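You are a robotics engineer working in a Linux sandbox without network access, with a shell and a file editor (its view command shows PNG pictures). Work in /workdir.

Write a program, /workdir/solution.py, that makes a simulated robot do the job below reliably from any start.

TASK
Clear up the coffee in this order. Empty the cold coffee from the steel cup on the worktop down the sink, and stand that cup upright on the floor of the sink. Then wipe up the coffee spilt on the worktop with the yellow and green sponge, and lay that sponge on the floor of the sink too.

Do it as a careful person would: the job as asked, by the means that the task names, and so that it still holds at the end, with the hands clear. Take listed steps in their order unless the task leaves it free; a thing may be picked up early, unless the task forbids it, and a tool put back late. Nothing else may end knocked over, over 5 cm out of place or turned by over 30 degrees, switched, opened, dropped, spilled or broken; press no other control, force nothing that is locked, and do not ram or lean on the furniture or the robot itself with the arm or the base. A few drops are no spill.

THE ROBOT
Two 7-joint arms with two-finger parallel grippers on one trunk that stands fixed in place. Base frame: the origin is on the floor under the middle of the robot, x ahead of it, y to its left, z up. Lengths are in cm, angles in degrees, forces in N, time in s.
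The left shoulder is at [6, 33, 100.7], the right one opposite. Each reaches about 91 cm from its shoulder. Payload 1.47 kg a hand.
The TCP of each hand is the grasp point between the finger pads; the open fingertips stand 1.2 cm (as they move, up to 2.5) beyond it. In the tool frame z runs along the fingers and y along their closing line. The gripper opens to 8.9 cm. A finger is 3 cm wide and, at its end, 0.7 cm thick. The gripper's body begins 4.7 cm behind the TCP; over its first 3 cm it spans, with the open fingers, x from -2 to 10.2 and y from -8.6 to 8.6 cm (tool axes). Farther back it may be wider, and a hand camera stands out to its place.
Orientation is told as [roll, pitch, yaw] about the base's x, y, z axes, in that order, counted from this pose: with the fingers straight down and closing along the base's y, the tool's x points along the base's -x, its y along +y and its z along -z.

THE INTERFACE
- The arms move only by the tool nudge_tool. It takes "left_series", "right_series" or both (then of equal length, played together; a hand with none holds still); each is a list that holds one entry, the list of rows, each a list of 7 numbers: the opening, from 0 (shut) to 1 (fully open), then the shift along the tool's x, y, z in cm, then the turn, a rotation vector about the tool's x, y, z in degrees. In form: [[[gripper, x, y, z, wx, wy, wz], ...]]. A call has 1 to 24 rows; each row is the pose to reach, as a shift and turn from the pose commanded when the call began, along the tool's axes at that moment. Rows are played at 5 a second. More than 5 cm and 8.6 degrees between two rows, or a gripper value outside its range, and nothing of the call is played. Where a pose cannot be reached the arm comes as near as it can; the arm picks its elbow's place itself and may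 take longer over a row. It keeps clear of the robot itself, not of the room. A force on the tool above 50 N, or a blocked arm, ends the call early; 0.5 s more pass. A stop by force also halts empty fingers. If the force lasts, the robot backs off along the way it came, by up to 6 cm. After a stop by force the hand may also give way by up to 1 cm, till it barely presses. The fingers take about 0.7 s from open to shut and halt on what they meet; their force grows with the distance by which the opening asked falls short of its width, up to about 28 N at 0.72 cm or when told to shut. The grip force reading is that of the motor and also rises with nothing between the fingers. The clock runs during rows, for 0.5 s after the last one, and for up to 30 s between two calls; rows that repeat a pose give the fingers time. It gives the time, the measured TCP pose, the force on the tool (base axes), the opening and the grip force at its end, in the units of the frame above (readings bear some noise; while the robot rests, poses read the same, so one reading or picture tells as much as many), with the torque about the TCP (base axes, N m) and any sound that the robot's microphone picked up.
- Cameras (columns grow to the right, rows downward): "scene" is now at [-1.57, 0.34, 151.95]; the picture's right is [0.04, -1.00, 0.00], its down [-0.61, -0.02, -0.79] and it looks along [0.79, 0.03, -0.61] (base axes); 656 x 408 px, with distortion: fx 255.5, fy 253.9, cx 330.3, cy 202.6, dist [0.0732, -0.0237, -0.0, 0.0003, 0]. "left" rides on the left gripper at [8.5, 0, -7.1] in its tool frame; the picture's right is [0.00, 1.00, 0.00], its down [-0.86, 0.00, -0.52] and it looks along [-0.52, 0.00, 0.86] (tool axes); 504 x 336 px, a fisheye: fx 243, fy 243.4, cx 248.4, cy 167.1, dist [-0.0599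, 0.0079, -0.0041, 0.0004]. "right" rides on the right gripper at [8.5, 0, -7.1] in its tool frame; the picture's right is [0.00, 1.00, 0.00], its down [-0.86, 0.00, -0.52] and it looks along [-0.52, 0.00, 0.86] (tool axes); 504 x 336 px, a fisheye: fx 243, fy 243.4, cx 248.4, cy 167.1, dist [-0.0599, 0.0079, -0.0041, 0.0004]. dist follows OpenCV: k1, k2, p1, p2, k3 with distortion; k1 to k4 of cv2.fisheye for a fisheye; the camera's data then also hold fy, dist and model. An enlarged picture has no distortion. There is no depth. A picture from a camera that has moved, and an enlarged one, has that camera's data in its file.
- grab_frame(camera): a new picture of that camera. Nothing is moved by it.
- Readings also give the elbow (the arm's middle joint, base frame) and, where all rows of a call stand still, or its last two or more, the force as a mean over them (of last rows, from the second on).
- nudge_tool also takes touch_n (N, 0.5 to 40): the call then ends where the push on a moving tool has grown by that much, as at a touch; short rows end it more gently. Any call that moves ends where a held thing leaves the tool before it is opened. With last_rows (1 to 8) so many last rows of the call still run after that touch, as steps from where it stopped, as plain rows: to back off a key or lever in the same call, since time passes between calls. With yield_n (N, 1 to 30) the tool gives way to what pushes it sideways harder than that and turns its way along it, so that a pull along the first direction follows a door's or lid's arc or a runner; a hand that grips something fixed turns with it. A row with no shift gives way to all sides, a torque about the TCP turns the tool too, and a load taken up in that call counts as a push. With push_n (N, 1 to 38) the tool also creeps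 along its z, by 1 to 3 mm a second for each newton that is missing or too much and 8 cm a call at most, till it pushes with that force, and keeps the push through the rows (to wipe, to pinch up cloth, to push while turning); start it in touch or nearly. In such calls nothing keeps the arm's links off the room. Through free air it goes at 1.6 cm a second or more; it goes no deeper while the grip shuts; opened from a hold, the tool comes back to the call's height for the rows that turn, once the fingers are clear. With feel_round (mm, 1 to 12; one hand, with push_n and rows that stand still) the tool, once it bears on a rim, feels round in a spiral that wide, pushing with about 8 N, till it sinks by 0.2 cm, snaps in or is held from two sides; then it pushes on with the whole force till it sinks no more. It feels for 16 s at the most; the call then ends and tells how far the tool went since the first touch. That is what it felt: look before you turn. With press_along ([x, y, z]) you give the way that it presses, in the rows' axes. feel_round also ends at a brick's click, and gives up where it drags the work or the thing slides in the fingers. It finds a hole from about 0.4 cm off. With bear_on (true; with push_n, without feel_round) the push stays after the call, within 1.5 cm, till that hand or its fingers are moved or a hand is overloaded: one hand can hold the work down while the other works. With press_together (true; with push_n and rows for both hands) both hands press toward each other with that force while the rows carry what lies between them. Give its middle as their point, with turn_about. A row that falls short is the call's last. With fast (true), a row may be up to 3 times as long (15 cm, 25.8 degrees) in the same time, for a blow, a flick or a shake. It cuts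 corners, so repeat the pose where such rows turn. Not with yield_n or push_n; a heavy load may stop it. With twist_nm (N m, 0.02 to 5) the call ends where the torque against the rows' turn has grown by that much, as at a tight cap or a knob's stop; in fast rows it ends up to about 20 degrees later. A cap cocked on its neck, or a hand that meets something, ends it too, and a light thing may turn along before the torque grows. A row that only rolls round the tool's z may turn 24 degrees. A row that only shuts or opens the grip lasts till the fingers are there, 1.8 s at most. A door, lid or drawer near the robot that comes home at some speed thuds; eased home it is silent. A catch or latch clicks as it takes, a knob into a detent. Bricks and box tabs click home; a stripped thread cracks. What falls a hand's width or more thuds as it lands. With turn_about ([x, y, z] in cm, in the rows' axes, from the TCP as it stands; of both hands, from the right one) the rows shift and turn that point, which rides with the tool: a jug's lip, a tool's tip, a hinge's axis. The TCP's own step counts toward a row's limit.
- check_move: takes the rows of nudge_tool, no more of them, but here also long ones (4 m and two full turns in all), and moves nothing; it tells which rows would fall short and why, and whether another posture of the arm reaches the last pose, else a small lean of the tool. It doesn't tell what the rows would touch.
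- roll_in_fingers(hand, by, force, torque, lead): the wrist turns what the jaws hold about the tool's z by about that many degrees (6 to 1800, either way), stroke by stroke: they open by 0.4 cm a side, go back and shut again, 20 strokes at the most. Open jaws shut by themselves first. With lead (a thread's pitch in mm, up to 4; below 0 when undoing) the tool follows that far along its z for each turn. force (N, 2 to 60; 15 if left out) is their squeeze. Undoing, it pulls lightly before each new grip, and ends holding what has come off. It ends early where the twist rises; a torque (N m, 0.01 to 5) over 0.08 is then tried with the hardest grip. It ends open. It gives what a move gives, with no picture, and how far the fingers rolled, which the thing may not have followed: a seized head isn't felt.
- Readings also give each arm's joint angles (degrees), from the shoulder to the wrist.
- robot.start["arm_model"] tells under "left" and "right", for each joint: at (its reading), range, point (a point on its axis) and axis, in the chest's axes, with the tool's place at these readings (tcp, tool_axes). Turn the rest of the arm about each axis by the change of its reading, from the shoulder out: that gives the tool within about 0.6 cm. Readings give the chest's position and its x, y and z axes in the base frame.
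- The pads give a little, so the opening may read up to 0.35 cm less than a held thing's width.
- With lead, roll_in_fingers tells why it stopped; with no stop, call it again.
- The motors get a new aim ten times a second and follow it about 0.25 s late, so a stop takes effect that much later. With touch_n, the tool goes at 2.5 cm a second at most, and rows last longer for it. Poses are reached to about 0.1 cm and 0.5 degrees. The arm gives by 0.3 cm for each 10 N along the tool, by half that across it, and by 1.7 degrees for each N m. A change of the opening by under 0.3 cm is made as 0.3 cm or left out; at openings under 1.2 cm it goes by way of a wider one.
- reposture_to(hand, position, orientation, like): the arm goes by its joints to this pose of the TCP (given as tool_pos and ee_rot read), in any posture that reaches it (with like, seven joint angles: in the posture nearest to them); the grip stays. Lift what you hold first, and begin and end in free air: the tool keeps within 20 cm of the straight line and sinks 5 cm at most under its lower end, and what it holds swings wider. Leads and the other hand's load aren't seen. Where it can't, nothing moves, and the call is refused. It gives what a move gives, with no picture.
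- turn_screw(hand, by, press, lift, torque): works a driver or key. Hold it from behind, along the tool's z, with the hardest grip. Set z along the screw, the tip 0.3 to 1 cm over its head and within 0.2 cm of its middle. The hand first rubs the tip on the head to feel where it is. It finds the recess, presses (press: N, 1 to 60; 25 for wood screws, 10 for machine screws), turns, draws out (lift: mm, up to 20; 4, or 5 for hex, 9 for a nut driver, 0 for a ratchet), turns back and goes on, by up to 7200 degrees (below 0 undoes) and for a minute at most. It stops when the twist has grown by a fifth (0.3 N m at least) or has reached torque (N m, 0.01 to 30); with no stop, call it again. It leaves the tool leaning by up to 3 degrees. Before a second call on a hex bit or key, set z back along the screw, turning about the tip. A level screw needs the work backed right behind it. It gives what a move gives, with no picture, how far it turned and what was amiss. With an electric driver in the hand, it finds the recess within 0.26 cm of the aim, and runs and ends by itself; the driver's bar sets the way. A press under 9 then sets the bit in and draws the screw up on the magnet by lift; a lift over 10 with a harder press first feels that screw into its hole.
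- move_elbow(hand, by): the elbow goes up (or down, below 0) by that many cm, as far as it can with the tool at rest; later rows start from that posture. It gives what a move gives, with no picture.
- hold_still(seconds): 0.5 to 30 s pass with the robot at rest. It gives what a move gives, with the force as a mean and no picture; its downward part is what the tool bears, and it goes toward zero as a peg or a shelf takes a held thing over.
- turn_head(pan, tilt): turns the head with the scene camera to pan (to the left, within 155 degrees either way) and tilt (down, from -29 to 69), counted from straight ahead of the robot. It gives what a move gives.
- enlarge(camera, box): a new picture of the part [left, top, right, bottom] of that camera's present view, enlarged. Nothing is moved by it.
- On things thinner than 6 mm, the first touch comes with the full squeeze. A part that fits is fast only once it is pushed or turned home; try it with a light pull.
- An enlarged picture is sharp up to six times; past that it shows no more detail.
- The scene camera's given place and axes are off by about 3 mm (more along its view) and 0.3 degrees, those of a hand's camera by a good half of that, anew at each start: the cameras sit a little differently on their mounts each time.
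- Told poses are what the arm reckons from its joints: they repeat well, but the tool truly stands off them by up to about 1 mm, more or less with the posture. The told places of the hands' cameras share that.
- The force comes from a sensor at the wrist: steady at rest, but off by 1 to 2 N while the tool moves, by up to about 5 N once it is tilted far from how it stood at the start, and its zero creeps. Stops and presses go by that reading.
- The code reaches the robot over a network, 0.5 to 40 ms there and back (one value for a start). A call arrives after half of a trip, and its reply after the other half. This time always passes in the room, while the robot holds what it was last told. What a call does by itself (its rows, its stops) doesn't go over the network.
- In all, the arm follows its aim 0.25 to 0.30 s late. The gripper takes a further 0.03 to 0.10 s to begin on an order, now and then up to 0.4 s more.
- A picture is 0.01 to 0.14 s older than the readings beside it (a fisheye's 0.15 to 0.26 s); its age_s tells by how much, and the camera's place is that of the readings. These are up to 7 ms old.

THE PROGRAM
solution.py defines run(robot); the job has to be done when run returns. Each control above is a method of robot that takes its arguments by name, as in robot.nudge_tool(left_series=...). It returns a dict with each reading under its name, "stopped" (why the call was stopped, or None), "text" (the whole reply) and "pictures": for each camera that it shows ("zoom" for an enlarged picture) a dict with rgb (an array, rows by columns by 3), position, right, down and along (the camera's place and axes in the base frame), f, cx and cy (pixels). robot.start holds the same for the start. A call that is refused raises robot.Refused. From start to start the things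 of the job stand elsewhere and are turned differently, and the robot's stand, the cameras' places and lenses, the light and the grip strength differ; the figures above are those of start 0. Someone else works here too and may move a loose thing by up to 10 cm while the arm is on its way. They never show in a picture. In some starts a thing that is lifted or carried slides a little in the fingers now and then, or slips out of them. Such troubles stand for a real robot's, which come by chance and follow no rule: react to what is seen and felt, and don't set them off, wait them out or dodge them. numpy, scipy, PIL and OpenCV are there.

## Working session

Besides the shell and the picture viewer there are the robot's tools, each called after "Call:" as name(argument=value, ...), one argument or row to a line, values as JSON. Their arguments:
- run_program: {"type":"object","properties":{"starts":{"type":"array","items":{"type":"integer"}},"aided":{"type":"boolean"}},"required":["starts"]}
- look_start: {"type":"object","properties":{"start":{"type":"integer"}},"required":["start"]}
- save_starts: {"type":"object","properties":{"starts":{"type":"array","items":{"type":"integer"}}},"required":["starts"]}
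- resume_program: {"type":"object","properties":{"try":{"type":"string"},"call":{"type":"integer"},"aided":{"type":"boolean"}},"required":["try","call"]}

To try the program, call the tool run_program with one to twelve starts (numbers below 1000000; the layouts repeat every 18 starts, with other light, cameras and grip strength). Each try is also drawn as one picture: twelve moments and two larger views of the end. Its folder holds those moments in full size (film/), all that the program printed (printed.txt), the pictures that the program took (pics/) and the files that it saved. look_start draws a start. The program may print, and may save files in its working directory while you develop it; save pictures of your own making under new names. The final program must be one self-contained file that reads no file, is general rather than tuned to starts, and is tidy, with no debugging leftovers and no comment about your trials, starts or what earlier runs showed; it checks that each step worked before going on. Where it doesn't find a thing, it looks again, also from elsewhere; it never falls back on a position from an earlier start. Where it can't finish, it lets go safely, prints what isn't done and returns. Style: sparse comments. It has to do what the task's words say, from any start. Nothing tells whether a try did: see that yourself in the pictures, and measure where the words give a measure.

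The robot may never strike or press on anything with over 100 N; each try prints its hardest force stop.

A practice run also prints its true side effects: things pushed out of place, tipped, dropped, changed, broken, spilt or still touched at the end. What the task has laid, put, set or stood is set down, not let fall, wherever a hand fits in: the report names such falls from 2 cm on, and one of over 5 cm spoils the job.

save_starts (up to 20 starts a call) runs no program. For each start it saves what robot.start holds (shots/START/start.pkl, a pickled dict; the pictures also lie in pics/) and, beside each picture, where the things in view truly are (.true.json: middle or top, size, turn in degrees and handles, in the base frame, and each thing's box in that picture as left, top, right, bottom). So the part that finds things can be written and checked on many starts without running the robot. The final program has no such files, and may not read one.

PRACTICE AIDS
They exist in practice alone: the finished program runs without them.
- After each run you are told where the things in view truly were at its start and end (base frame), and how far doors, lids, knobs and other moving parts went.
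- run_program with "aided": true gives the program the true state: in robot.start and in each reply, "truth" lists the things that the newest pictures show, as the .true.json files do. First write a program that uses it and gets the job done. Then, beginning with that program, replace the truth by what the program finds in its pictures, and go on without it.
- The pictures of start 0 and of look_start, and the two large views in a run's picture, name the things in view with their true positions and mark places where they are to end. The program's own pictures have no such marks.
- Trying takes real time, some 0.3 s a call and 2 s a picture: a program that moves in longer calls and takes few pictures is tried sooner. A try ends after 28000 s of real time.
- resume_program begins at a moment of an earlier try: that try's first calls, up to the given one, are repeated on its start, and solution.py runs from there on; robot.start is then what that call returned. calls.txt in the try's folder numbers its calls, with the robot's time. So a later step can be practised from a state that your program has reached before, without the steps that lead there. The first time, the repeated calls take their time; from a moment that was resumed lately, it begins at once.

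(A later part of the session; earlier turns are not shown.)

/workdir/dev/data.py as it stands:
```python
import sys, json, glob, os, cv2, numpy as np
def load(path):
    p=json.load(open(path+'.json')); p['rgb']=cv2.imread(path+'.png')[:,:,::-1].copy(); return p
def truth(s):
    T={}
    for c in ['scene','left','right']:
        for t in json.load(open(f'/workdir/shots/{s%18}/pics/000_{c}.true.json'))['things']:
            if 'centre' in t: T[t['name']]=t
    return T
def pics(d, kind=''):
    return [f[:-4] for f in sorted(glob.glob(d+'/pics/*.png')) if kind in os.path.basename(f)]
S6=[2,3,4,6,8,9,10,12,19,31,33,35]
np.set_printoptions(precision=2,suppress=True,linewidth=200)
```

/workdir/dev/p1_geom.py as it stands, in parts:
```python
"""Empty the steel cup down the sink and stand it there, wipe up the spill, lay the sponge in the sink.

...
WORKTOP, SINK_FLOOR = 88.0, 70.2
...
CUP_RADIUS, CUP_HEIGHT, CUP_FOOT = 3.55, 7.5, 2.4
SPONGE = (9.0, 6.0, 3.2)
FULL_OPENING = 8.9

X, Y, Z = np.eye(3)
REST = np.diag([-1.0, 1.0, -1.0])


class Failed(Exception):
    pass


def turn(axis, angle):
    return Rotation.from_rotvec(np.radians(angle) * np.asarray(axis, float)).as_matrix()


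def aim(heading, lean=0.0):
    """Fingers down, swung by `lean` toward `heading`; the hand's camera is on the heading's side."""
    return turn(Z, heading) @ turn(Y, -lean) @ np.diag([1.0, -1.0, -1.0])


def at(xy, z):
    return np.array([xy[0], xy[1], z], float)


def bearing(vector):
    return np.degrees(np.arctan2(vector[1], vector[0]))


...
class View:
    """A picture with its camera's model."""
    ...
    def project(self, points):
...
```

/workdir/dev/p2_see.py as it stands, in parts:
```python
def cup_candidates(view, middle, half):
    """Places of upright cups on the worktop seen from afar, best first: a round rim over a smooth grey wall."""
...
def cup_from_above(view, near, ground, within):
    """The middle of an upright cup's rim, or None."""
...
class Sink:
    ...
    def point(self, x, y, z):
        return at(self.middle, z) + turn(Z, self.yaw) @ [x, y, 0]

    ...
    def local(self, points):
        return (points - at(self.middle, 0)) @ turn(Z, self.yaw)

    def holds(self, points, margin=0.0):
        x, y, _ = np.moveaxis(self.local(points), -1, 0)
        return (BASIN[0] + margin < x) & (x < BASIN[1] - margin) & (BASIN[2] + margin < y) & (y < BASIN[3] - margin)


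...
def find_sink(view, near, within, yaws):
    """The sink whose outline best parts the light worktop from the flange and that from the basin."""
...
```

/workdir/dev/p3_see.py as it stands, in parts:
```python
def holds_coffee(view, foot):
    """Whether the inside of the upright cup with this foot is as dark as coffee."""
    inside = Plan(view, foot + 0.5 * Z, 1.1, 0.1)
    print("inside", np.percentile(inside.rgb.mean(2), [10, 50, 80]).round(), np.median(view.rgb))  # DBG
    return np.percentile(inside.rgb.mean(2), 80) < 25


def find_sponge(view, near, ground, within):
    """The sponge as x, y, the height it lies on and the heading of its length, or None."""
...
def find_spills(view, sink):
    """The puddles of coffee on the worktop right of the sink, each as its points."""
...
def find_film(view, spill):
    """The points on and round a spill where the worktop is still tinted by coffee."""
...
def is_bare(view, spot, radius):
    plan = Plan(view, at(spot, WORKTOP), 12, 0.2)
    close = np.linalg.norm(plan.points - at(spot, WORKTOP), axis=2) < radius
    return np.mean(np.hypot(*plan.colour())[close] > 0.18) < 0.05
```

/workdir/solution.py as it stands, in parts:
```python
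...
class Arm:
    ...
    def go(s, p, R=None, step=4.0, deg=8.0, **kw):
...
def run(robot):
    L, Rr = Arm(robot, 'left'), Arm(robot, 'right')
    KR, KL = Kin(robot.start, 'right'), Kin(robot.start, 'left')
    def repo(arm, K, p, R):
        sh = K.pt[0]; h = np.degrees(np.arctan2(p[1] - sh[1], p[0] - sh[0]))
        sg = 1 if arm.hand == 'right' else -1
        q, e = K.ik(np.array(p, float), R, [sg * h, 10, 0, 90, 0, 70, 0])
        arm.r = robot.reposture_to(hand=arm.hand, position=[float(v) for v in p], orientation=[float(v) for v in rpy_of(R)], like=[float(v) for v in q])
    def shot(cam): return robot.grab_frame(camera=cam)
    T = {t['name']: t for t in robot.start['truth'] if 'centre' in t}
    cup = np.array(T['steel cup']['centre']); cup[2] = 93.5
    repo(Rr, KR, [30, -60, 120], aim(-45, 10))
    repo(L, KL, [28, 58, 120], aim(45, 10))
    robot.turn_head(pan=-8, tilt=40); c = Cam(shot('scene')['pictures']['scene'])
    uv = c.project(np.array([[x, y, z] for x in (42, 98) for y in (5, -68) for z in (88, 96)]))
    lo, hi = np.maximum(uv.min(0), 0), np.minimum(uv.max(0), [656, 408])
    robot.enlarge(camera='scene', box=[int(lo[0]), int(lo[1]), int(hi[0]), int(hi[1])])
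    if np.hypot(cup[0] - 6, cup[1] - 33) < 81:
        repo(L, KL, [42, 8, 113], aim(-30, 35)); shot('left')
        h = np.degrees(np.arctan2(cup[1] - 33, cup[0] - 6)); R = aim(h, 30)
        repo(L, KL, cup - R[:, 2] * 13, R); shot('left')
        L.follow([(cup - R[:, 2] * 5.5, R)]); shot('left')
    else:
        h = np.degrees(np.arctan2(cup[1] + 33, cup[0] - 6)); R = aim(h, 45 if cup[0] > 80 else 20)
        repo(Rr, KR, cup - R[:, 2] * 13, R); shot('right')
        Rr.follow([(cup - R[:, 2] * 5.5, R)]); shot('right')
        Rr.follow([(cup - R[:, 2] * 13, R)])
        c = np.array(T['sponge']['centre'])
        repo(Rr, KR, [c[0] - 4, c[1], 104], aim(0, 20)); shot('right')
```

```bash
cd /workdir/dev; sed -i 's/80) < 25/80) < 20/' p3_see.py; python3 - <<'E'
p=open('p1_geom.py').read()
p=p.replace('''FULL_OPENING = 8.9
''','''CUP_GRASP, SPONGE_GRASP = 5.5, 3.1   # height of the TCP over what they rest on
CUP_LEAN = 30
HOVER, NEAR = 11.5, 4.8              # heights over a grasp from which the hand looks
''')
p=p.replace('''class Failed(Exception):
    pass
''','''class Failed(Exception):
    pass


class Slipped(Failed):
    pass
''')
p=p.replace('''def at(xy, z):''','''def angle_between(a, b):
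    return np.degrees(Rotation.from_matrix(a.T @ b).magnitude())


def backed(pose, rise):
    """The pose drawn back along its fingers till it stands so much higher."""
    position, rotation = pose
    return position + rotation[:, 2] * rise / rotation[2, 2], rotation


def at(xy, z):''')
open('p1_geom.py','w').write(p)
E
cat > p4_arm.py <<'E'


class Arm:
    def __init__(self, robot, hand):
        self.robot, self.hand, self.reading = robot, hand, robot.start
        self.side = 1 if hand == "left" else -1
        self.grip, self.load = 1.0, None
        model = robot.start["arm_model"][hand]
        chest, frame = np.array(robot.start["chest position"]), np.array(robot.start["chest axes"])
        self.zero, self.limits = np.array(model["at"]), np.array(model["range"])
        self.pivots, self.axes = chest + model["point"] @ frame, model["axis"] @ frame
        self.tool = chest + model["tcp"] @ frame, (model["tool_axes"] @ frame).T

    def read(self, name):
        return np.array(self.reading[f"{self.hand}_{name}"], float)

    @property
    def position(self):
        return self.read("tool_pos")

    @property
    def rotation(self):
        return Rotation.from_euler("xyz", self.read("ee_rot"), degrees=True).as_matrix() @ REST

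    @property
    def pose(self):
        return self.position, self.rotation

    def toward(self, point):
        return bearing(point[:2] - self.pivots[0, :2])

    def forward(self, joints):
        """The tool's pose, and each joint's pivot and axis."""
        spin, shift, pivots, axes = np.eye(3), np.zeros(3), [], []
        turns = Rotation.from_rotvec(self.axes * np.radians(joints - self.zero)[:, None]).as_matrix()
        for pivot, axis, step in zip(self.pivots, self.axes, turns):
            pivots.append(spin @ pivot + shift)
            axes.append(spin @ axis)
            shift = shift + spin @ (pivot - step @ pivot)
            spin = spin @ step
        return spin @ self.tool[0] + shift, spin @ self.tool[1], np.array(pivots), np.array(axes)

    def posture(self, pose):
        """Joint angles for a pose with the elbow up and well bent, or None."""
        toward = self.toward(pose[0])
        roll = (bearing(pose[1][:, 0]) - toward + 180) % 360 - 180
        joints = np.array([-self.side * toward, 10, 0, 90, 0, 70, self.side * roll])
        for _ in range(60):
            position, rotation, pivots, axes = self.forward(joints)
            error = np.r_[pose[0] - position, 20 * Rotation.from_matrix(pose[1] @ rotation.T).as_rotvec()]
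            if np.linalg.norm(error) < 0.05:
                return joints if joints[3] > 45 else None
            slope = np.vstack([np.cross(axes, position - pivots).T, 20 * axes.T])
            change = np.degrees(slope.T @ np.linalg.solve(slope @ slope.T + np.eye(6), error))
            joints = np.clip(joints + change / max(1, np.abs(change).max() / 15), *(self.limits + (2, -2)).T)
        return None

    def reaches(self, *poses):
        return all(self.posture(pose) is not None for pose in poses)

    def look(self):
        return View(self.robot.grab_frame(camera=self.hand)["pictures"][self.hand])

    def swing(self, pose):
        """Goes through free air by the joints."""
        joints = self.posture(pose)
        if joints is None:
            raise Failed(f"the {self.hand} arm does not reach")
        orientation = Rotation.from_matrix(pose[1] @ REST).as_euler("xyz", degrees=True)
        self.reading = self.robot.reposture_to(hand=self.hand, position=pose[0].tolist(),
                                               orientation=orientation.tolist(), like=joints.tolist())
        self.log("swing")  # DBG
        self.check_arrival(pose[0])

    def log(self, what):  # DBG
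        print(f"{self.reading['clock']:.1f} {self.hand[0]} {what}", self.position.round(1), self.read("joint angles").round().astype(int), "F", self.read("force"), "o", self.read("opening"), self.read("grip_force"), self.reading["stopped"] or "", self.reading["text"].split("clock")[0].strip()[:150], self.reading.get("sound") or "")  # DBG

    def check_arrival(self, position):
        if np.linalg.norm(self.position - position) > 2:
            raise Failed(f"the {self.hand} arm was held up")

    def feels_load(self):
        return self.read("opening") > 3 and self.read("grip_force") > 2.5

    def play(self, positions, rotations, **options):
        position, rotation = self.pose
        rows = np.c_[np.full(len(positions), self.grip), (positions - position) @ rotation,
                     Rotation.from_matrix(rotation.T @ rotations).as_rotvec(degrees=True)]
        self.reading = self.robot.nudge_tool(**{f"{self.hand}_series": [rows.tolist()]}, **options)
        self.log(f"{len(rows)} {options or ''}")  # DBG
        if self.load and not self.feels_load():
            load, self.load = self.load, None
            raise Slipped(f"the {load} slipped out of the fingers")

    def follow(self, poses, step, degrees, gentle=False, **options):
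        """Runs along straight legs through the poses; False if it was stopped on the way."""
        positions, rotations = zip(self.pose, *poses)
        legs = [max(np.linalg.norm(b - a) / step, angle_between(r, s) / degrees, 1e-3)
                for a, b, r, s in zip(positions, positions[1:], rotations, rotations[1:])]
        marks = np.cumsum([0] + legs)
        count = int(np.ceil(marks[-1] * (1.5 if gentle else 1)))
        calls = -(-count // 24)
        share = np.linspace(0, 1, -(-count // calls) + 1)[1:]
        if gentle:
            share = share ** 2 * (3 - 2 * share)
        for call in range(calls):
            times = np.minimum((call + share) / calls, 1) * marks[-1]
            points = np.transpose([np.interp(times, marks, axis) for axis in np.transpose(positions)])
            self.play(points, Slerp(marks, Rotation.from_matrix(rotations))(times).as_matrix(), **options)
            if self.reading["stopped"] or ("touch_n" in options and np.linalg.norm(self.position - points[-1]) > 0.35):
                return False
        return True

    def move(self, *poses, step=3.5, degrees=7.0, **options):
        for _ in range(2):
            if self.follow(poses, step, degrees, **options):
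                break
            poses = poses[np.argmin([np.linalg.norm(p - self.position) for p, _ in poses]):]
        self.check_arrival(poses[-1][0])

    def feel(self, pose, force, step=0.5):
        """Goes toward a pose till it touches something; tells how far short it stopped."""
        self.follow([pose], step, 3.0, touch_n=force)
        return np.linalg.norm(self.position - pose[0])

    def set_grip(self, grip):
        self.grip = grip
        self.play(self.position[None], self.rotation[None])

    def set_down(self, height):
        """Lowers the load till it rests, which is due with the TCP at this height, and lets go."""
        position, rotation = self.pose
        if position[2] > height + 4:
            self.feel((at(position, height + 3), rotation), 6)
        for force in (3, 6):
            self.feel((at(position, height - 2.5), rotation), force, step=0.3)
            if self.position[2] < height + 1.2:
                break
        self.release()

    def release(self):
        self.load = None
        self.set_grip(1.0)

    def back_off(self, height):
        if self.position[2] < height - 0.5:
            self.move(backed(self.pose, height - self.position[2]), step=2.5)
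E
cat > p5_job.py <<'E'


EMPTY, STAND = "empty the cup down the sink", "stand the cup in the sink"
WIPE, LAY = "wipe up the spill", "lay the sponge in the sink"


class Job:
    def __init__(self, robot):
        self.robot = robot
        self.left, self.right = Arm(robot, "left"), Arm(robot, "right")
        self.to_do = [EMPTY, STAND, WIPE, LAY]
        self.sink = self.head = self.spills = None

    def do(self):
        self.park(self.right)
        self.park(self.left)
        self.locate_sink()
        self.persist(self.clear_cup)
        self.persist(self.clear_spill)

    def persist(self, step, tries=5):
        for remaining in reversed(range(tries)):
            try:
                return step()
            except Failed as trouble:
                if not remaining:
                    raise
                print(f"Trying again: {trouble}.")
                self.let_go()

    def let_go(self):
        """Sets down whatever is held and takes both hands away."""
        for arm in (self.left, self.right):
            if arm.load and self.sink.holds(arm.position, -4):
                self.put_in_sink(arm)
            elif arm.load:
                arm.set_down(WORKTOP + (CUP_GRASP if arm.load == "cup" else SPONGE_GRASP))
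            elif arm.grip < 1:
                arm.release()
            self.park(arm)

    def park(self, arm):
        rest = np.array([29.0, 59 * arm.side, 120]), aim(45 * arm.side, 10)
        if np.linalg.norm(arm.position - rest[0]) < 1:
            return
        if self.sink and self.sink.holds(arm.position):
            arm.back_off(WORKTOP + 7)
            arm.move((self.sink.point(-19, self.sink.local(arm.position)[1], WORKTOP + 22), arm.rotation))
        else:
            arm.back_off(WORKTOP + 16)
        arm.swing(rest)

    def locate_sink(self):
        for pan, tilt in ((-8, 40), (12, 44), (-20, 36)):
            self.robot.turn_head(pan=pan, tilt=tilt)
            self.head = View(self.robot.grab_frame(camera="scene")["pictures"]["scene"])
            score, sink = find_sink(self.head, (66, 28), (18, 24), np.arange(-6, 6.1, 1.5))
            print("sink", round(score, 2), sink.middle, sink.yaw)  # DBG
            if score > 0.45:
                self.sink = sink
                return
        raise Failed("the sink was not found")

    def zoom(self, points):
        pixels = self.head.project(points).reshape(-1, 2)
        size = self.head.usable.shape[::-1]
        box = np.r_[np.maximum(pixels.min(0), 0), np.minimum(pixels.max(0), size)]
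        return View(self.robot.enlarge(camera="scene", box=box.astype(int).tolist())["pictures"]["zoom"])

    def worktop_views(self):
        """Pictures of the worktop right of the sink: by the head, then by the right hand from above."""
        yield self.zoom([self.sink.point(x, y, WORKTOP + z) for x in (-24, 30) for y in (-25, -96) for z in (0, 8)])
        for x, y in ((-14, -48), (-14, -72), (-3, -52)):
            self.right.swing(self.sink.pose(x, y, WORKTOP + 27, 0, 35))
            yield self.right.look()

    def close_in(self, arm, thing, approach, find):
        """Steps down round a thing, aiming anew at each look, and starts over if the thing has moved."""
        stage = 0
        for _ in range(12):
            poses = approach(thing)
            if stage < 2:
                arm.move(poses[stage])
            arrived = stage < 2 or arm.feel(poses[2], 4) < 0.8
            seen = find(arm.look(), thing)
            print("  seen", stage, None if seen is None else seen.round(1))  # DBG
            if seen is None and stage == 0:
                return None
            if seen is not None and arrived and np.all(np.abs(seen - thing) < LEEWAY[stage][:len(seen)]):
                stage += 1
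            else:
                arm.back_off(poses[0][0][2])
                stage = 0
            if stage == 3:
                return seen
            thing = thing if seen is None else seen
        raise Failed("the fingers could not be set round it")

    def sink_place(self, arm):
        """The way to the place in the sink where this arm sets its load down."""
        if arm is self.left:
            return [self.sink.pose(-5.5, -5, WORKTOP + 2, -60, CUP_LEAN), self.sink.pose(-4.8, 0, WORKTOP, -80, CUP_LEAN)]
        for x, y, heading, lean in ((-6.5, -21.5, 30, 0), (-5.5, -21.5, 40, 8), (-5, -21.5, 42, 15), (-4.8, -23, 42, 15)):
            above, below = (self.sink.pose(x, y, z, heading, lean) for z in (WORKTOP + 6, SINK_FLOOR + SPONGE_GRASP))
            if arm.reaches(above, below):
                break
        return [above]

    def put_in_sink(self, arm):
        if arm.position[2] > WORKTOP:
            arm.move(*self.sink_place(arm))
        arm.set_down(SINK_FLOOR + (CUP_GRASP if arm.load == "cup" else SPONGE_GRASP))

    def clear_cup(self):
        arm = self.take_cup()
        if arm is self.right:
            self.bring_cup_nearer()
        self.carry_cup_to_sink()
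        self.empty_cup()
        self.stand_cup()

    def cup_approach(self, arm, rim):
        grasp = at(rim, rim[2] - CUP_HEIGHT + CUP_GRASP)
        for lean in (CUP_LEAN,) if arm is self.left else (20, 30, 40, 48):
            pose = grasp, aim(arm.toward(rim), lean)
            poses = [backed(pose, HOVER), backed(pose, NEAR), pose]
            if arm.reaches(*poses):
                return poses
        raise OutOfReach("the cup is out of reach")

    def grasp_cup(self, arm, rim):
        """Takes the cup if it is seen round this place."""
        self.cup_approach(arm, rim)
        self.park(self.left if arm is self.right else self.right)
        if arm is self.left:
            arm.swing(self.sink.pose(-24, -21, WORKTOP + 25, -30, 35))
        else:
            arm.swing(self.sink.pose(-20, -58, WORKTOP + 25, 10, 25))
        if self.close_in(arm, rim, lambda seen: self.cup_approach(arm, seen),
                         lambda view, near: cup_from_above(view, near, WORKTOP, 12)) is None:
            self.park(arm)
            return False
        arm.set_grip(0.0)
        if not (arm.feels_load() and 6 < arm.read("opening") < 7.7):
            raise Failed("the cup is not in the fingers")
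        arm.load = "cup"
        arm.move((arm.position + 2 * Z, arm.rotation), step=1, gentle=True)
        return True

    def take_cup(self):
        """Finds and lifts the cup, with the left hand where that reaches; tells with which."""
        middle = self.sink.point(1, -53, WORKTOP)
        for view in self.worktop_views():
            if view.fisheye:
                rims = [cup_from_above(view, middle, WORKTOP, 26)]
            else:
                rims = cup_candidates(view, middle, (27, 25))[:3]
            print("cups", [None if r is None else r.round(1) for r in rims])  # DBG
            for rim in (r for r in rims if r is not None):
                for arm in (self.left, self.right):
                    try:
                        if self.grasp_cup(arm, rim):
                            return arm
                        break
                    except OutOfReach:
                        self.park(arm)
        raise Failed("the cup was not found within reach")

    def bring_cup_nearer(self):
        """The right hand stands the cup beside the sink, where the left one takes it."""
        arm = self.right
        spots = [self.sink.point(x, y, WORKTOP) for y in (-43, -47) for x in (-2, -4, -6)]
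        spots = [s for s in spots if self.left.reaches((s + CUP_GRASP * Z - 1.5 * Y, aim(self.left.toward(s), CUP_LEAN)))]
        if not spots:
            raise Failed("there is no place that both hands reach")
        view = self.zoom([s + 12 * d for s in spots for d in (X, Y, -X, -Y)])
        spot = next((s for s in spots if is_bare(view, s, CUP_FOOT + 1)), spots[0])
        self.draw_cup_forward(arm)
        swung = turn(Z, arm.toward(spot) - bearing(arm.rotation[:, 0])) @ arm.rotation
        arm.move((at(spot, arm.position[2]), swung), step=2, gentle=True)
        arm.set_down(WORKTOP + CUP_GRASP)
        arm.back_off(WORKTOP + 16)
        if not self.grasp_cup(self.left, spot + CUP_HEIGHT * Z):
            raise Failed("the cup is not where it was stood")

    def draw_cup_forward(self, arm):
        """Clear of what stands at the back of the worktop."""
        x, y, z = self.sink.local(arm.position)
        if x > 3:
            arm.move((self.sink.point(0, y, z), arm.rotation), step=2, gentle=True)

    def carry_cup_to_sink(self):
        arm = self.left
        self.draw_cup_forward(arm)
        arm.move(self.sink.pose(-6, -23, arm.position[2], -35, CUP_LEAN), step=2, gentle=True)

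    def empty_cup(self):
        """Swings the hand round the cup and tips it to the left, low over the drain and clear of the tap."""
        arm = self.left
        swing = [self.sink.pose(-6, -23, WORKTOP + 3, -35 + 145 * t, CUP_LEAN * (1 - t) ** 2) for t in np.linspace(0, 1, 10)]
        tip = [self.sink.pose(x, -24, WORKTOP + z, 110, lean)
               for x, z, lean in ((-5.5, -1, -25), (-3.5, -2, -45), (-2.5, -1.5, -60), (-1.5, 1, -75), (-1, 3, -82))]
        way = swing + tip

        def come_back():
            reached = int(np.argmin([angle_between(arm.rotation, rotation) for _, rotation in way]))
            arm.move(*way[reached::-1])

        for _ in range(3):
            try:
                arm.move(way[0], step=1.5, gentle=True)
                arm.move(*swing[1:], degrees=6)
                arm.move(*tip, degrees=3)
                self.robot.hold_still(seconds=2)
                arm.look()  # DBG
                come_back()
            except Failed:
                come_back()
                raise
            if not holds_coffee(arm.look(), arm.position - CUP_GRASP * Z):
                return self.done(EMPTY)
        raise Failed("coffee stays in the cup")

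    def stand_cup(self):
        arm = self.left
        self.put_in_sink(arm)
        place = arm.position
        arm.back_off(WORKTOP + 3)
        if cup_from_above(arm.look(), place, SINK_FLOOR, 8) is None:
            raise Failed("the cup is not seen standing in the sink")
        self.done(STAND)
        self.park(arm)

    def clear_spill(self):
        if self.spills is None:
            self.spills = self.locate_spills()
        self.take_sponge()
        while self.spills:
            self.wipe_up(self.spills[0])
            self.spills.pop(0)
        self.done(WIPE)
        self.lay_sponge()

    def locate_spills(self):
        for view in self.worktop_views():
            spills = find_spills(view, self.sink)
            print("spills", [(s.min(0)[:2].round(1), s.max(0)[:2].round(1)) for s in spills])  # DBG
            if spills:
                return spills
        raise Failed("the spill was not found")

    def sponge_approach(self, sponge):
        arm, grasp = self.right, at(sponge, sponge[2] + SPONGE_GRASP)
        toward = arm.toward(grasp)
        for lean in (0, 10, 20, 30, 40):
            pose, farther = ((grasp, aim(toward, tilt) @ aim(toward).T @ aim(sponge[3])) for tilt in (lean, lean + 12))
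            poses = [backed(farther, HOVER), backed(pose, NEAR), pose]
            if arm.reaches(*poses):
                return poses
        raise OutOfReach("the sponge is out of reach")

    def grasp_sponge(self, sponge):
        """Takes the sponge across its width if it is seen round this place."""
        arm = self.right

        def facing(seen, usual):
            if seen is not None:
                seen[3] = usual + (seen[3] - usual + 90) % 180 - 90
            return seen

        def find(view, near):
            return facing(find_sponge(view, near, near[2], 12), np.clip(near[3], 40, 65) if abs(near[3] - 55) > 90 else near[3])

        if self.close_in(arm, facing(sponge, 55), self.sponge_approach, find) is None:
            return False
        arm.set_grip(0.45)
        if not arm.feels_load():
            raise Failed("the sponge is not in the fingers")
        arm.load = "sponge"
        arm.move((arm.position + 2 * Z, arm.rotation), step=1)
        return True

    def take_sponge(self):
        arm = self.right
        for view in self.worktop_views():
            sponge = find_sponge(view, self.sink.point(0, -64, WORKTOP), WORKTOP, (20, 28))
            print("sponge", None if sponge is None else sponge.round(1))  # DBG
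            if sponge is not None:
                arm.swing(self.sink.pose(-20, -66, WORKTOP + 25, 10, 20))
                if self.grasp_sponge(sponge):
                    break
                self.park(arm)
        else:
            raise Failed("the sponge was not found")
        if angle_between(arm.rotation, aim(bearing(arm.rotation[:, 0]))) > 5:
            # Taken at a slant from afar: it is laid nearer and taken again from straight above.
            nearer = at(arm.pivots[0], arm.position[2]) + 63 * turn(Z, arm.toward(arm.position)) @ X
            arm.move((nearer, arm.rotation), step=2)
            arm.set_down(WORKTOP + SPONGE_GRASP)
            arm.back_off(WORKTOP + SPONGE_GRASP + HOVER)
            if not self.grasp_sponge(np.r_[at(nearer, WORKTOP), bearing(arm.rotation[:, 0])]):
                raise Failed("the sponge is not where it was laid")

    def wipe_up(self, spill):
        arm, stain = self.right, spill
        low, high = spill.min(0), spill.max(0)
        for _ in range(6):
            self.wipe(stain)
            arm.move((at(arm.position, WORKTOP + 5.5), aim(0)), (at([(low[0] + high[0]) / 2, low[1] - 10], WORKTOP + 5.5), aim(0)))
            stain = find_film(self.zoom([low - 8 * (X + Y), high + 8 * (X + Y), [low[0] - 8, high[1] + 8, WORKTOP], [high[0] + 8, low[1] - 8, WORKTOP]]), spill)
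            arm.look()  # DBG
            if not len(stain):
                return
        raise Failed("coffee stays on the worktop")

    def wipe(self, stain):
        """Slow strokes to and fro in overlapping lanes, pressing lightly."""
        arm = self.right
        (front, right, _), (back, left, _) = stain.min(0), stain.max(0)
        spare = max(back - front - 5, 0)
        lanes = (front + back) / 2 + np.linspace(-spare, spare, int(np.ceil(spare / 4)) + 1) / 2
        start = lanes[0], right - 2
        arm.move((at(start, WORKTOP + SPONGE_GRASP + 2), aim(0)))
        if arm.feel((at(start, WORKTOP + 1.5), aim(0)), 4, step=0.3) < 0.2:
            raise Failed("the sponge does not bear on the worktop")
        for lane in lanes:
            for y in (left + 0.5, right - 1):
                height = arm.position[2]
                arm.move((np.array([lane, arm.position[1], height]), aim(0)), (np.array([lane, y, height]), aim(0)),
                         step=0.65, push_n=7)

    def lay_sponge(self):
        arm = self.right
        arm.move(self.sink.pose(-9, -38, WORKTOP + 5.5, 20, 0))
        self.put_in_sink(arm)
        place = arm.position
        arm.back_off(WORKTOP + 3)
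        if find_sponge(arm.look(), place, SINK_FLOOR, 6) is None:
            raise Failed("the sponge is not seen lying in the sink")
        self.done(LAY)
        self.park(arm)

    def done(self, step):
        if step in self.to_do:
            self.to_do.remove(step)


def run(robot):
    job = Job(robot)
    try:
        job.do()
    except (Failed, robot.Refused) as trouble:
        print(f"Stopped: {trouble}.")
        try:
            job.let_go()
        except (Failed, robot.Refused) as more:
            print(f"The hands could not be cleared: {more}.")
    print("Not done: " + ", ".join(job.to_do) + "." if job.to_do else "All done.")
E
python3 - <<'E'
p=open('/workdir/dev/p1_geom.py').read()
p=p.replace('''class Slipped(Failed):
    pass
''','''class Slipped(Failed):
    pass


class OutOfReach(Failed):
    pass
''')
p=p.replace('''HOVER, NEAR = 11.5, 4.8              # heights over a grasp from which the hand looks
''','''HOVER, NEAR = 11.5, 4.8              # heights over a grasp from which the hand looks
LEEWAY = ((2.5, 2.5, 1, 15), (1, 1, 1, 8), (0.8, 0.8, 1, 10))   # misaim borne at each of the three looks
''')
open('/workdir/dev/p1_geom.py','w').write(p)
E
cat > build.sh <<'E'
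#!/bin/bash
# build.sh [final]
cd /workdir/dev
cat p1_geom.py p2_see.py p3_see.py p4_arm.py p5_job.py > full.py
if [ "$1" = final ]; then grep -v '# DBG' full.py | cat -s | python3 -c "
import sys,re
t=sys.stdin.read()
t=re.sub(r'\n\n(?=(def |class |EMPTY))', '\n\n\n', t)
sys.stdout.write(t)" > ../solution.py; else cp full.py ../solution.py; fi
python3 -m py_compile ../solution.py && wc -l ../solution.py; rm -rf ../__pycache__
E
chmod +x build.sh; ./build.sh; cat > t7.py <<'E'
from full import *
from data import truth
import pickle, time
np.set_printoptions(precision=1,suppress=True,linewidth=200)
class R: pass
for s in range(18):
    r=R(); r.start=pickle.load(open(f'/workdir/shots/{s}/start.pkl','rb')); j=Job(r); T=truth(s)
    j.sink=Sink(np.array(T['kitchen sink']['centre']),0); rim=at(T['steel cup']['centre'],95.5); out=[]
    t=time.time()
    for arm in (j.left,j.right):
        try:
            p=j.cup_approach(arm,rim); out.append((arm.hand,round(np.degrees(np.arccos(-p[2][1][2,2]))),[round(arm.posture(q)[3]) for q in p])); break
        except OutOfReach: pass
    sp=T['sponge']; k=np.array(sp['corners'])[:,:2]; e=max(k[1]-k[0],k[2]-k[1],key=np.linalg.norm); h=55+(bearing(e)-55+90)%180-90
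    p=j.sponge_approach(np.r_[sp['centre'][:2],88,h]); out.append(('sp',round(h),round(np.degrees(np.arccos(-p[2][1][2,2]))),[round(j.right.posture(q)[3]) for q in p],round(j.right.posture(p[2])[6])))
    a=j.sink_place(j.right)[0]; out.append(('lay',j.sink.local(a[0])[:2]))
    ok=[j.left.reaches(j.sink.pose(-24,-21,113,-30,35)),j.right.reaches(j.sink.pose(-20,-58,113,10,25)),j.right.reaches(j.sink.pose(-20,-66,113,10,20)),j.right.reaches(j.sink.pose(-9,-38,93.5,20,0))]+[j.right.reaches(j.sink.pose(x,y,115,0,35)) for x, y in ((-14, -48), (-14, -72), (-3, -52))]
    spots=[(x,y) for y in (-43,-47) for x in (-2,-4,-6) if j.left.reaches((j.sink.point(x,y,93.5)-1.5*Y,aim(j.left.toward(j.sink.point(x,y,0)),30)))]
    print(s,out,all(ok),spots[:1],round(time.time()-t,2))
E
python3 t7.py
```

```text
795 ../solution.py/workdir/dev/t7.py:15: RuntimeWarning: invalid value encountered in arccos
  p=j.sponge_approach(np.r_[sp['centre'][:2],88,h]); out.append(('sp',round(h),round(np.degrees(np.arccos(-p[2][1][2,2]))),[round(j.right.posture(q)[3]) for q in p],round(j.right.posture(p[2])[6])))
Traceback (most recent call last):
  File "/workdir/dev/t7.py", line 15, in <module>
    p=j.sponge_approach(np.r_[sp['centre'][:2],88,h]); out.append(('sp',round(h),round(np.degrees(np.arccos(-p[2][1][2,2]))),[round(j.right.posture(q)[3]) for q in p],round(j.right.posture(p[2])[6])))
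                                                                                 ~~~~~^^^^^^^^^^^^^^^^^^^^^^^^^^^^^^^^^^^^^^
ValueError: cannot convert float NaN to integer
```

```bash
cd /workdir/dev; sed -i 's/np.arccos(-p\[2\]\[1\]\[2,2\])/np.arccos(min(1,-p[2][1][2,2]))/g' t7.py; python3 t7.py
```

```text
0 [('left', 30, [75, 68, 60]), ('sp', 137, 0, [112, 100, 105], -157), ('lay', array([ -6.5, -21.5]))] True [(-2, -43)] 0.06
1 [('left', 30, [79, 73, 66]), ('sp', -15, 0, [107, 93, 98], -5), ('lay', array([ -6.5, -21.5]))] True [(-2, -43)] 0.04
2 [('right', 40, [85, 71, 55]), ('sp', 29, 0, [96, 79, 85], -46), ('lay', array([ -6.5, -21.5]))] True [(-2, -43)] 0.07
3 [('right', 20, [94, 95, 94]), ('sp', 79, 0, [87, 68, 74], -97), ('lay', array([ -5.5, -21.5]))] True [(-2, -43)] 0.07
4 [('left', 30, [101, 98, 93]), ('sp', 98, 0, [88, 69, 75], -114), ('lay', array([ -5.5, -21.5]))] True [(-2, -43)] 0.05
5 [('right', 20, [105, 107, 107]), ('sp', 56, 0, [81, 58, 65], -66), ('lay', array([ -6.5, -21.5]))] True [(-2, -43)] 0.04
6 [('left', 30, [99, 95, 90]), ('sp', 114, 0, [93, 76, 81], -118), ('lay', array([ -6.5, -21.5]))] True [(-2, -43)] 0.03
7 [('right', 20, [102, 104, 104]), ('sp', -12, 0, [98, 83, 88], -7), ('lay', array([ -6.5, -21.5]))] True [(-2, -43)] 0.05
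8 [('right', 20, [104, 106, 105]), ('sp', 96, 0, [106, 92, 97], -121), ('lay', array([ -6.5, -21.5]))] True [(-2, -43)] 0.06
9 [('left', 30, [86, 81, 75]), ('sp', -34, 0, [92, 75, 80], 16), ('lay', array([ -6.5, -21.5]))] True [(-2, -43)] 0.04
10 [('left', 30, [73, 66, 57]), ('sp', 73, 0, [135, 128, 133], -89), ('lay', array([ -6.5, -21.5]))] True [(-2, -43)] 0.04
11 [('left', 30, [80, 74, 66]), ('sp', -13, 0, [104, 90, 95], -5), ('lay', array([ -6.5, -21.5]))] True [(-2, -43)] 0.04
12 [('right', 20, [93, 94, 94]), ('sp', 117, 10, [84, 55, 57], -130), ('lay', array([ -6.5, -21.5]))] True [(-6, -43)] 0.15
13 [('left', 30, [79, 73, 65]), ('sp', 19, 0, [95, 79, 84], -24), ('lay', array([ -6.5, -21.5]))] True [(-2, -43)] 0.04
14 [('left', 30, [80, 75, 67]), ('sp', 80, 0, [98, 83, 88], -102), ('lay', array([ -6.5, -21.5]))] True [(-2, -43)] 0.04
15 [('left', 30, [87, 83, 76]), ('sp', 124, 0, [124, 115, 120], -135), ('lay', array([ -5.5, -21.5]))] True [(-2, -43)] 0.06
16 [('left', 30, [96, 92, 87]), ('sp', -5, 0, [108, 95, 100], 4), ('lay', array([ -6.5, -21.5]))] True [(-2, -43)] 0.04
17 [('left', 30, [87, 82, 76]), ('sp', 50, 0, [132, 124, 129], -69), ('lay', array([ -6.5, -21.5]))] True [(-2, -43)] 0.04
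```

```bash
cd /workdir/dev; python3 - <<'E'
import re
for f in ('p3_see.py','p4_arm.py','p5_job.py'):
    L=open(f).read().split('\n')
    L=[l.replace('print(','dbg(') if '# DBG' in l else l for l in L]
    open(f,'w').write('\n'.join(L))
p=open('p1_geom.py').read()
p=p.replace('''REST = np.diag([-1.0, 1.0, -1.0])
''','''REST = np.diag([-1.0, 1.0, -1.0])
def dbg(*a):  # DBG
    with open("log.txt", "a") as f: print(*a, file=f)  # DBG
''')
open('p1_geom.py','w').write(p)
p=open('p5_job.py').read()
p=p.replace("np.clip(near[3], 40, 65) if abs(near[3] - 55) > 90 else near[3])","np.clip(near[3], 40, 65))")
p=p.replace('''                print(f"Trying again: {trouble}.")
''','''                print(f"Trying again: {trouble}.")
                dbg("RETRY", trouble)  # DBG
''')
open('p5_job.py','w').write(p)
E
./build.sh
```

```text
798 ../solution.py
```

Call:
run_program(
  starts=[37,38,48],
)

```text
start 37: the program ran to its end; ended at 191 s after 159 calls; force stops 0; side effects: tap spout was changed; spare sponge was laid on the spill, not wiped over it; picture: runs/007_start37/film.png
truly, at the start (base frame, cm): steel cup middle [68.8, -14.2, 91.8], turned 113.0 degrees; kitchen sink middle [66.5, 28.5, 78.5], turned -90.0 degrees; kitchen sink top [62.0, 28.5, 70.2], turned -90.0 degrees; sponge middle [59.4, -52.5, 89.6]; green rag middle [51.0, -15.1, 88.1], its own corners [[44.5, -9.1, 88.1], [47.8, -23.4, 88.1], [57.5, -21.1, 88.1], [54.1, -6.9, 88.1]], 100% lying open; tap spout middle [77.3, 16.8, 113.6], turned to 0.0 degrees (shut -35.0, open 70.0)
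truly, at the end (base frame, cm): steel cup middle [68.8, -14.2, 91.8], turned 113.0 degrees; kitchen sink middle [66.5, 28.5, 78.5], turned -90.0 degrees; kitchen sink top [62.0, 28.5, 70.2], turned -90.0 degrees; sponge middle [59.4, -52.5, 89.6]; pink rimmed food box middle [59.0, 69.3, 96.9], turned -90.0 degrees; mint dish cloth middle [60.2, 70.8, 97.9], its own corners [[52.9, 74.2, 101.5], [54.0, 66.0, 93.2], [64.4, 66.7, 101.7], [66.0, 73.8, 101.0]], 71% lying open; steel rice bowl middle [56.5, 80.5, 95.4], turned -90.0 degrees
truly, parts that move: tap spout turns from -35 (shut) to 70 (open) degrees: 0 at the start, -35 to 0 on the way, -35 at the end; tap lever turns from 0 (shut) to 55 (open) degrees: 0 at the start, 0 to 0 on the way, 0 at the end; top kitchen drawer slides from 0 (shut) to 400 (open) mm: 0 at the start, 0 to 0 on the way, 0 at the end
Trying again: the fingers could not be set round it.
Trying again: the fingers could not be set round it.
Trying again: the fingers could not be set round it.
Trying again: the fingers could not be set round it.
Stopped: the fingers could not be set round it.
Not done: empty the cup down the sink, stand the cup in the sink, wipe up the spill, lay the sponge in the sink.

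start 38: the program ran to its end; ended at 208 s after 159 calls; force stops 0; side effects: spare sponge was laid on the spill, not wiped over it; picture: runs/007_start38/film.png
truly, at the start (base frame, cm): steel cup middle [87.1, -11.9, 91.8], turned 139.0 degrees; kitchen sink middle [66.5, 23.5, 78.5], turned -90.0 degrees; kitchen sink top [62.0, 23.5, 70.2], turned -90.0 degrees; sponge middle [64.7, -50.6, 89.6]; green rag middle [51.0, -20.1, 88.1], its own corners [[44.5, -14.1, 88.1], [47.8, -28.4, 88.1], [57.5, -26.1, 88.1], [54.1, -11.9, 88.1]], 100% lying open; tap spout middle [77.3, 11.8, 113.6], turned to 0.0 degrees (shut -35.0, open 70.0)
truly, at the end (base frame, cm): steel cup middle [87.1, -11.9, 91.8], turned 139.0 degrees; kitchen sink middle [66.5, 23.5, 78.5], turned -90.0 degrees; kitchen sink top [62.0, 23.5, 70.2], turned -90.0 degrees; sponge middle [64.7, -50.6, 89.6]; pink rimmed food box middle [59.0, 64.3, 96.9], turned -90.0 degrees; mint dish cloth middle [60.2, 65.8, 97.9], its own corners [[52.9, 69.2, 101.5], [54.0, 61.0, 93.2], [64.4, 61.7, 101.7], [66.0, 68.8, 101.0]], 71% lying open; steel rice bowl middle [56.5, 75.5, 95.4], turned -90.0 degrees; drinking flask cap middle [69.5, 72.8, 109.4], turned -90.0 degrees; steel cup middle [55.0, 86.5, 96.5], turned -90.0 degrees
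truly, parts that move: tap spout turns from -35 (shut) to 70 (open) degrees: 0 at the start, 0 to 0 on the way, 0 at the end; tap lever turns from 0 (shut) to 55 (open) degrees: 0 at the start, 0 to 0 on the way, 0 at the end
Trying again: the fingers could not be set round it.
Trying again: the fingers could not be set round it.
Trying again: the fingers could not be set round it.
Trying again: the fingers could not be set round it.
Stopped: the fingers could not be set round it.
Not done: empty the cup down the sink, stand the cup in the sink, wipe up the spill, lay the sponge in the sink.

start 48: the program ran to its end; ended at 344 s after 217 calls; force stops 0; side effects: none; picture: runs/007_start48/film.png
truly, at the start (base frame, cm): steel cup middle [72.5, -25.9, 91.8], turned 117.0 degrees; kitchen sink middle [71.5, 23.5, 78.5], turned -90.0 degrees; kitchen sink top [67.0, 23.5, 70.2], turned -90.0 degrees; sponge middle [76.7, -48.3, 89.6]; green rag middle [56.0, -20.1, 88.1], its own corners [[49.5, -14.1, 88.1], [52.8, -28.4, 88.1], [62.5, -26.1, 88.1], [59.1, -11.9, 88.1]], 100% lying open; tap spout middle [82.3, 11.8, 113.6], turned to 0.0 degrees (shut -35.0, open 70.0)
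truly, at the end (base frame, cm): steel cup middle [65.9, 24.2, 74.0], turned 83.0 degrees; kitchen sink middle [71.5, 23.5, 78.5], turned -90.0 degrees; kitchen sink top [67.0, 23.5, 70.2], turned -90.0 degrees; sponge middle [64.2, 2.5, 71.8]; pink rimmed food box middle [64.0, 64.3, 96.9], turned -90.0 degrees; mint dish cloth middle [65.2, 65.8, 97.9], its own corners [[57.9, 69.2, 101.5], [59.0, 61.0, 93.2], [69.4, 61.7, 101.7], [71.0, 68.8, 101.0]], 71% lying open; steel rice bowl middle [61.5, 75.5, 95.4], turned -90.0 degrees
truly, parts that move: tap spout turns from -35 (shut) to 70 (open) degrees: 0 at the start, -6 to 0 on the way, -6 at the end; tap lever turns from 0 (shut) to 55 (open) degrees: 0 at the start, 0 to 0 on the way, 0 at the end; top kitchen drawer slides from 0 (shut) to 400 (open) mm: 0 at the start, 0 to 0 on the way, 0 at the end; dish soap pump slides from 0 (shut) to 12 (open) mm: -0 at the start, -0 to -0 on the way, -0 at the end; right sink cupboard door turns from 0 (shut) to 100 (open) degrees: 0 at the start, 0 to 0 on the way, 0 at the end; left sink cupboard door turns from 0 (shut) to 100 (open) degrees: 0 at the start, 0 to 0 on the way, 0 at the end
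Trying again: the fingers could not be set round it.
Trying again: the fingers could not be set round it.
Trying again: the fingers could not be set round it.
All done.
```

```bash
cd /workdir; ls runs/007_start37 | head; head -50 runs/007_start37/log.txt | cut -c1-220; echo ......; head -30 runs/007_start38/log.txt | cut -c1-220
```

```text
calls.txt
film
film.png
log.txt
pics
printed.txt
solution.py
3.4 r swing [ 29. -59. 120.] [-48 -28   0 107   0  91  -4] F [-0.1  0.  -0.1] o 8.89 0.0   
6.9 l swing [ 29.  59. 120.] [-49 -28   0 107   1  91  -4] F [ 0.  -0.7 -0.5] o 8.89 0.1   
sink 0.77 [67.  28.4] 0.0
cups [array([ 69.7, -14.3,  95.5]), array([50.8, -1.4, 95.5])]
11.0 l swing [ 43.    7.3 113. ] [ 35 -31   1 133  -4  43   8] F [ 0.5 -0.8 -1.5] o 8.89 0.0   
13.4 l 9  [ 64.2 -10.4 104.9] [35 29  2 76 -2 45  1] F [ 0.  -0.5 -2. ] o 8.89 0.0   
  seen 0 [ 68.7 -14.3  95.5]
14.7 l 3  [ 66.6 -12.7  98.5] [36 38  2 72 -2 40  1] F [-0.1 -0.8 -0.4] o 8.89 0.1   
  seen 1 [ 68.8 -14.3  95.5]
17.8 l 12 {'touch_n': 4} [ 68.8 -14.3  93.4] [36 47  2 66 -2 37  1] F [ 0.  -0.7 -1.3] o 8.89 0.0   
  seen 2 None
19.8 l 6  [ 63.4 -10.3 104.9] [35 27  3 79 -2 44  1] F [ 0.2 -0.9 -1.3] o 8.89 0.1   
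20.6 l 1  [ 63.5 -10.3 105.1] [35 27  3 78 -2 45  1] F [ 0.4 -1.  -1.4] o 8.89 0.0   
  seen 0 [ 68.7 -14.2  95.5]
22.0 l 3  [ 66.5 -12.6  98.2] [35 38  3 73 -2 39  2] F [ 0.1 -0.9 -1.3] o 8.89 0.0   
  seen 1 [ 68.6 -14.2  95.5]
24.8 l 11 {'touch_n': 4} [ 68.7 -14.1  93.6] [35 46  3 66 -3 38  1] F [ 0.2 -0.7 -0.9] o 8.89 0.1   
  seen 2 None
26.9 l 6  [ 63.4 -10.2 105. ] [34 27  4 79 -2 44  1] F [ 0.  -0.9 -1.3] o 8.89 0.1   
27.6 l 1  [ 63.4 -10.2 105. ] [34 27  3 79 -3 45  2] F [ 0.  -0.9 -1. ] o 8.89 0.1   
  seen 0 [ 68.7 -14.2  95.5]
29.1 l 3  [ 66.5 -12.5  98.2] [36 38  1 73 -1 39  0] F [ 0.4 -0.7 -1.3] o 8.89 0.1   
  seen 1 [ 68.7 -14.1  95.5]
32.0 l 11 {'touch_n': 4} [ 68.7 -14.1  93.6] [36 46  1 66 -1 37  1] F [ 0.4 -0.6 -1.2] o 8.89 0.1   
  seen 2 None
34.0 l 6  [ 63.3 -10.1 105. ] [36 26  2 80 -1 44  1] F [ 0.3 -1.  -0.8] o 8.89 0.0   
34.8 l 1  [ 63.4 -10.2 105. ] [36 27  2 80 -1 44  1] F [ 0.2 -0.7 -1.1] o 8.89 0.0   
  seen 0 [ 68.7 -14.3  95.5]
36.2 l 3  [ 66.4 -12.6  98.2] [36 38  2 73 -1 40  0] F [-0.1 -0.8 -1.5] o 8.89 0.0   
  seen 1 [ 68.6 -14.2  95.5]
39.0 l 11 {'touch_n': 4} [ 68.6 -14.2  93.5] [36 46  1 66 -2 38  1] F [ 0.3 -0.7 -1. ] o 8.89 0.1   
  seen 2 None
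41.1 l 6  [ 63.2 -10.1 105.1] [35 26  2 79 -2 44  1] F [ 0.1 -0.9 -1. ] o 8.89 0.1   
RETRY the fingers could not be set round it
44.3 l swing [ 29.1  59.  120. ] [-48 -28   0 108   1  91  -4] F [ 0.1 -0.3 -0.3] o 8.89 0.1   
cups [array([ 69.7, -14.3,  95.5]), array([50.6, -1.3, 95.5])]
47.7 l swing [ 43.    7.5 113. ] [ 35 -31   1 133  -4  43   8] F [ 0.6 -0.6 -1.3] o 8.89 0.0   
50.0 l 9  [ 64.3 -10.5 105. ] [35 29  2 76 -1 46  0] F [ 0.2 -0.7 -0.4] o 8.89 0.5   
  seen 0 [ 68.9 -14.4  95.5]
51.5 l 3  [ 66.8 -12.7  98.2] [36 38  2 72 -2 40  1] F [ 0.2 -0.8 -1.3] o 8.89 0.0   
  seen 1 [ 68.6 -14.2  95.5]
54.3 l 11 {'touch_n': 4} [ 68.6 -14.1  93.4] [36 46  2 66 -2 37  2] F [ 0.2 -0.5 -1.3] o 8.89 0.1   
  seen 2 None
56.2 l 6  [ 63.3 -10.1 105. ] [35 26  3 80 -2 44  1] F [ 0.4 -0.5 -1.5] o 8.89 0.1   
57.0 l 1  [ 63.3 -10.2 105. ] [34 27  3 79 -1 44  0] F [ 0.4 -0.9 -1.1] o 8.89 0.2   
  seen 0 [ 68.6 -14.2  95.5]
58.4 l 3  [ 66.4 -12.5  98.3] [35 37  2 74 -3 39  2] F [ 0.  -0.7 -1.2] o 8.89 0.0   
  seen 1 [ 68.6 -14.2  95.5]
61.4 l 12 {'touch_n': 4} [ 68.7 -14.3  93.5] [36 47  2 65 -3 38  2] F [ 0.8 -0.7 -0.8] o 8.89 0.1   
  seen 2 None
......
3.4 r swing [ 29. -59. 120.] [-49 -28   0 107   1  91  -4] F [0.2 0.1 0. ] o 8.88 0.0   
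6.9 l swing [ 29.  59. 120.] [-48 -28   0 107   0  91  -4] F [-0.2  0.2  0. ] o 8.88 0.0   
sink 0.72 [66.2 23.8] 0.0
cups [array([ 87.3, -11.3,  95.5]), array([83.6, -4.4, 95.5])]
10.3 r swing [ 46.2 -34.2 113. ] [ -2 -33  -2 129   5  60 -16] F [ 0.4 -0.1  0.9] o 8.88 0.0   
13.5 r 12  [ 78.  -13.8 105.1] [ 9 28  7 84 -6 29  4] F [0.5 0.4 0.3] o 8.88 0.0   
  seen 0 [ 87.1 -11.6  95.5]
15.0 r 3  [ 83.2 -12.6  98.4] [11 43  6 71 -7 27  4] F [0.5 0.3 0.9] o 8.88 0.0   
  seen 1 [ 87.1 -11.6  95.5]
18.5 r 13 {'touch_n': 4} [ 87.1 -11.6  93.6] [12 57  6 54 -7 29  3] F [0.5 0.4 1.3] o 8.88 0.0   
  seen 2 None
20.8 r 7  [ 77.7 -14.2 105. ] [ 9 27  7 86 -6 28  4] F [ 0.3 -0.2  1.2] o 8.88 0.2   
21.6 r 1  [ 77.7 -14.  105. ] [ 9 27  7 85 -6 28  4] F [ 0.1 -0.1  1.1] o 8.88 0.1   
  seen 0 [ 87.2 -11.6  95.5]
23.6 r 3  [ 83.3 -12.6  98.4] [11 43  6 70 -7 28  3] F [0.4 0.2 1. ] o 8.88 0.0   
  seen 1 [ 87.2 -11.6  95.5]
27.2 r 13 {'touch_n': 4} [ 87.2 -11.6  93.5] [12 57  6 53 -7 30  3] F [0.2 0.1 0.9] o 8.88 0.0   
  seen 2 None
30.1 r 7  [ 77.9 -14.  104.8] [ 9 27  7 84 -6 29  4] F [-0.2  0.3  1. ] o 8.88 0.0   
30.9 r 1  [ 77.8 -14.1 105. ] [ 9 27  7 85 -6 28  3] F [-0.1  0.1  0.8] o 8.88 0.1   
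  seen 0 [ 87.2 -11.7  95.5]
32.4 r 3  [ 83.2 -12.8  98.2] [11 43  5 71 -7 26  4] F [0.2 0.4 0.4] o 8.88 0.0   
  seen 1 None
33.9 r 4  [ 77.8 -14.1 105. ] [10 27  6 86 -6 28  4] F [0.2 0.7 0.4] o 8.88 0.1   
34.7 r 1  [ 77.9 -14.1 105.2] [ 9 27  7 84 -6 29  4] F [0.2 0.2 0.8] o 8.88 0.2   
  seen 0 [ 87.2 -11.6  95.5]
36.8 r 3  [ 83.3 -12.9  98.5] [11 42  6 71 -7 27  4] F [0.1 0.  1.1] o 8.88 0.0   
  seen 1 [ 87.1 -11.6  95.5]
40.9 r 13 {'touch_n': 4} [ 87.1 -11.6  93.4] [12 57  5 54 -7 29  4] F [0.  0.3 0.8] o 8.88 0.1   
  seen 2 None
```

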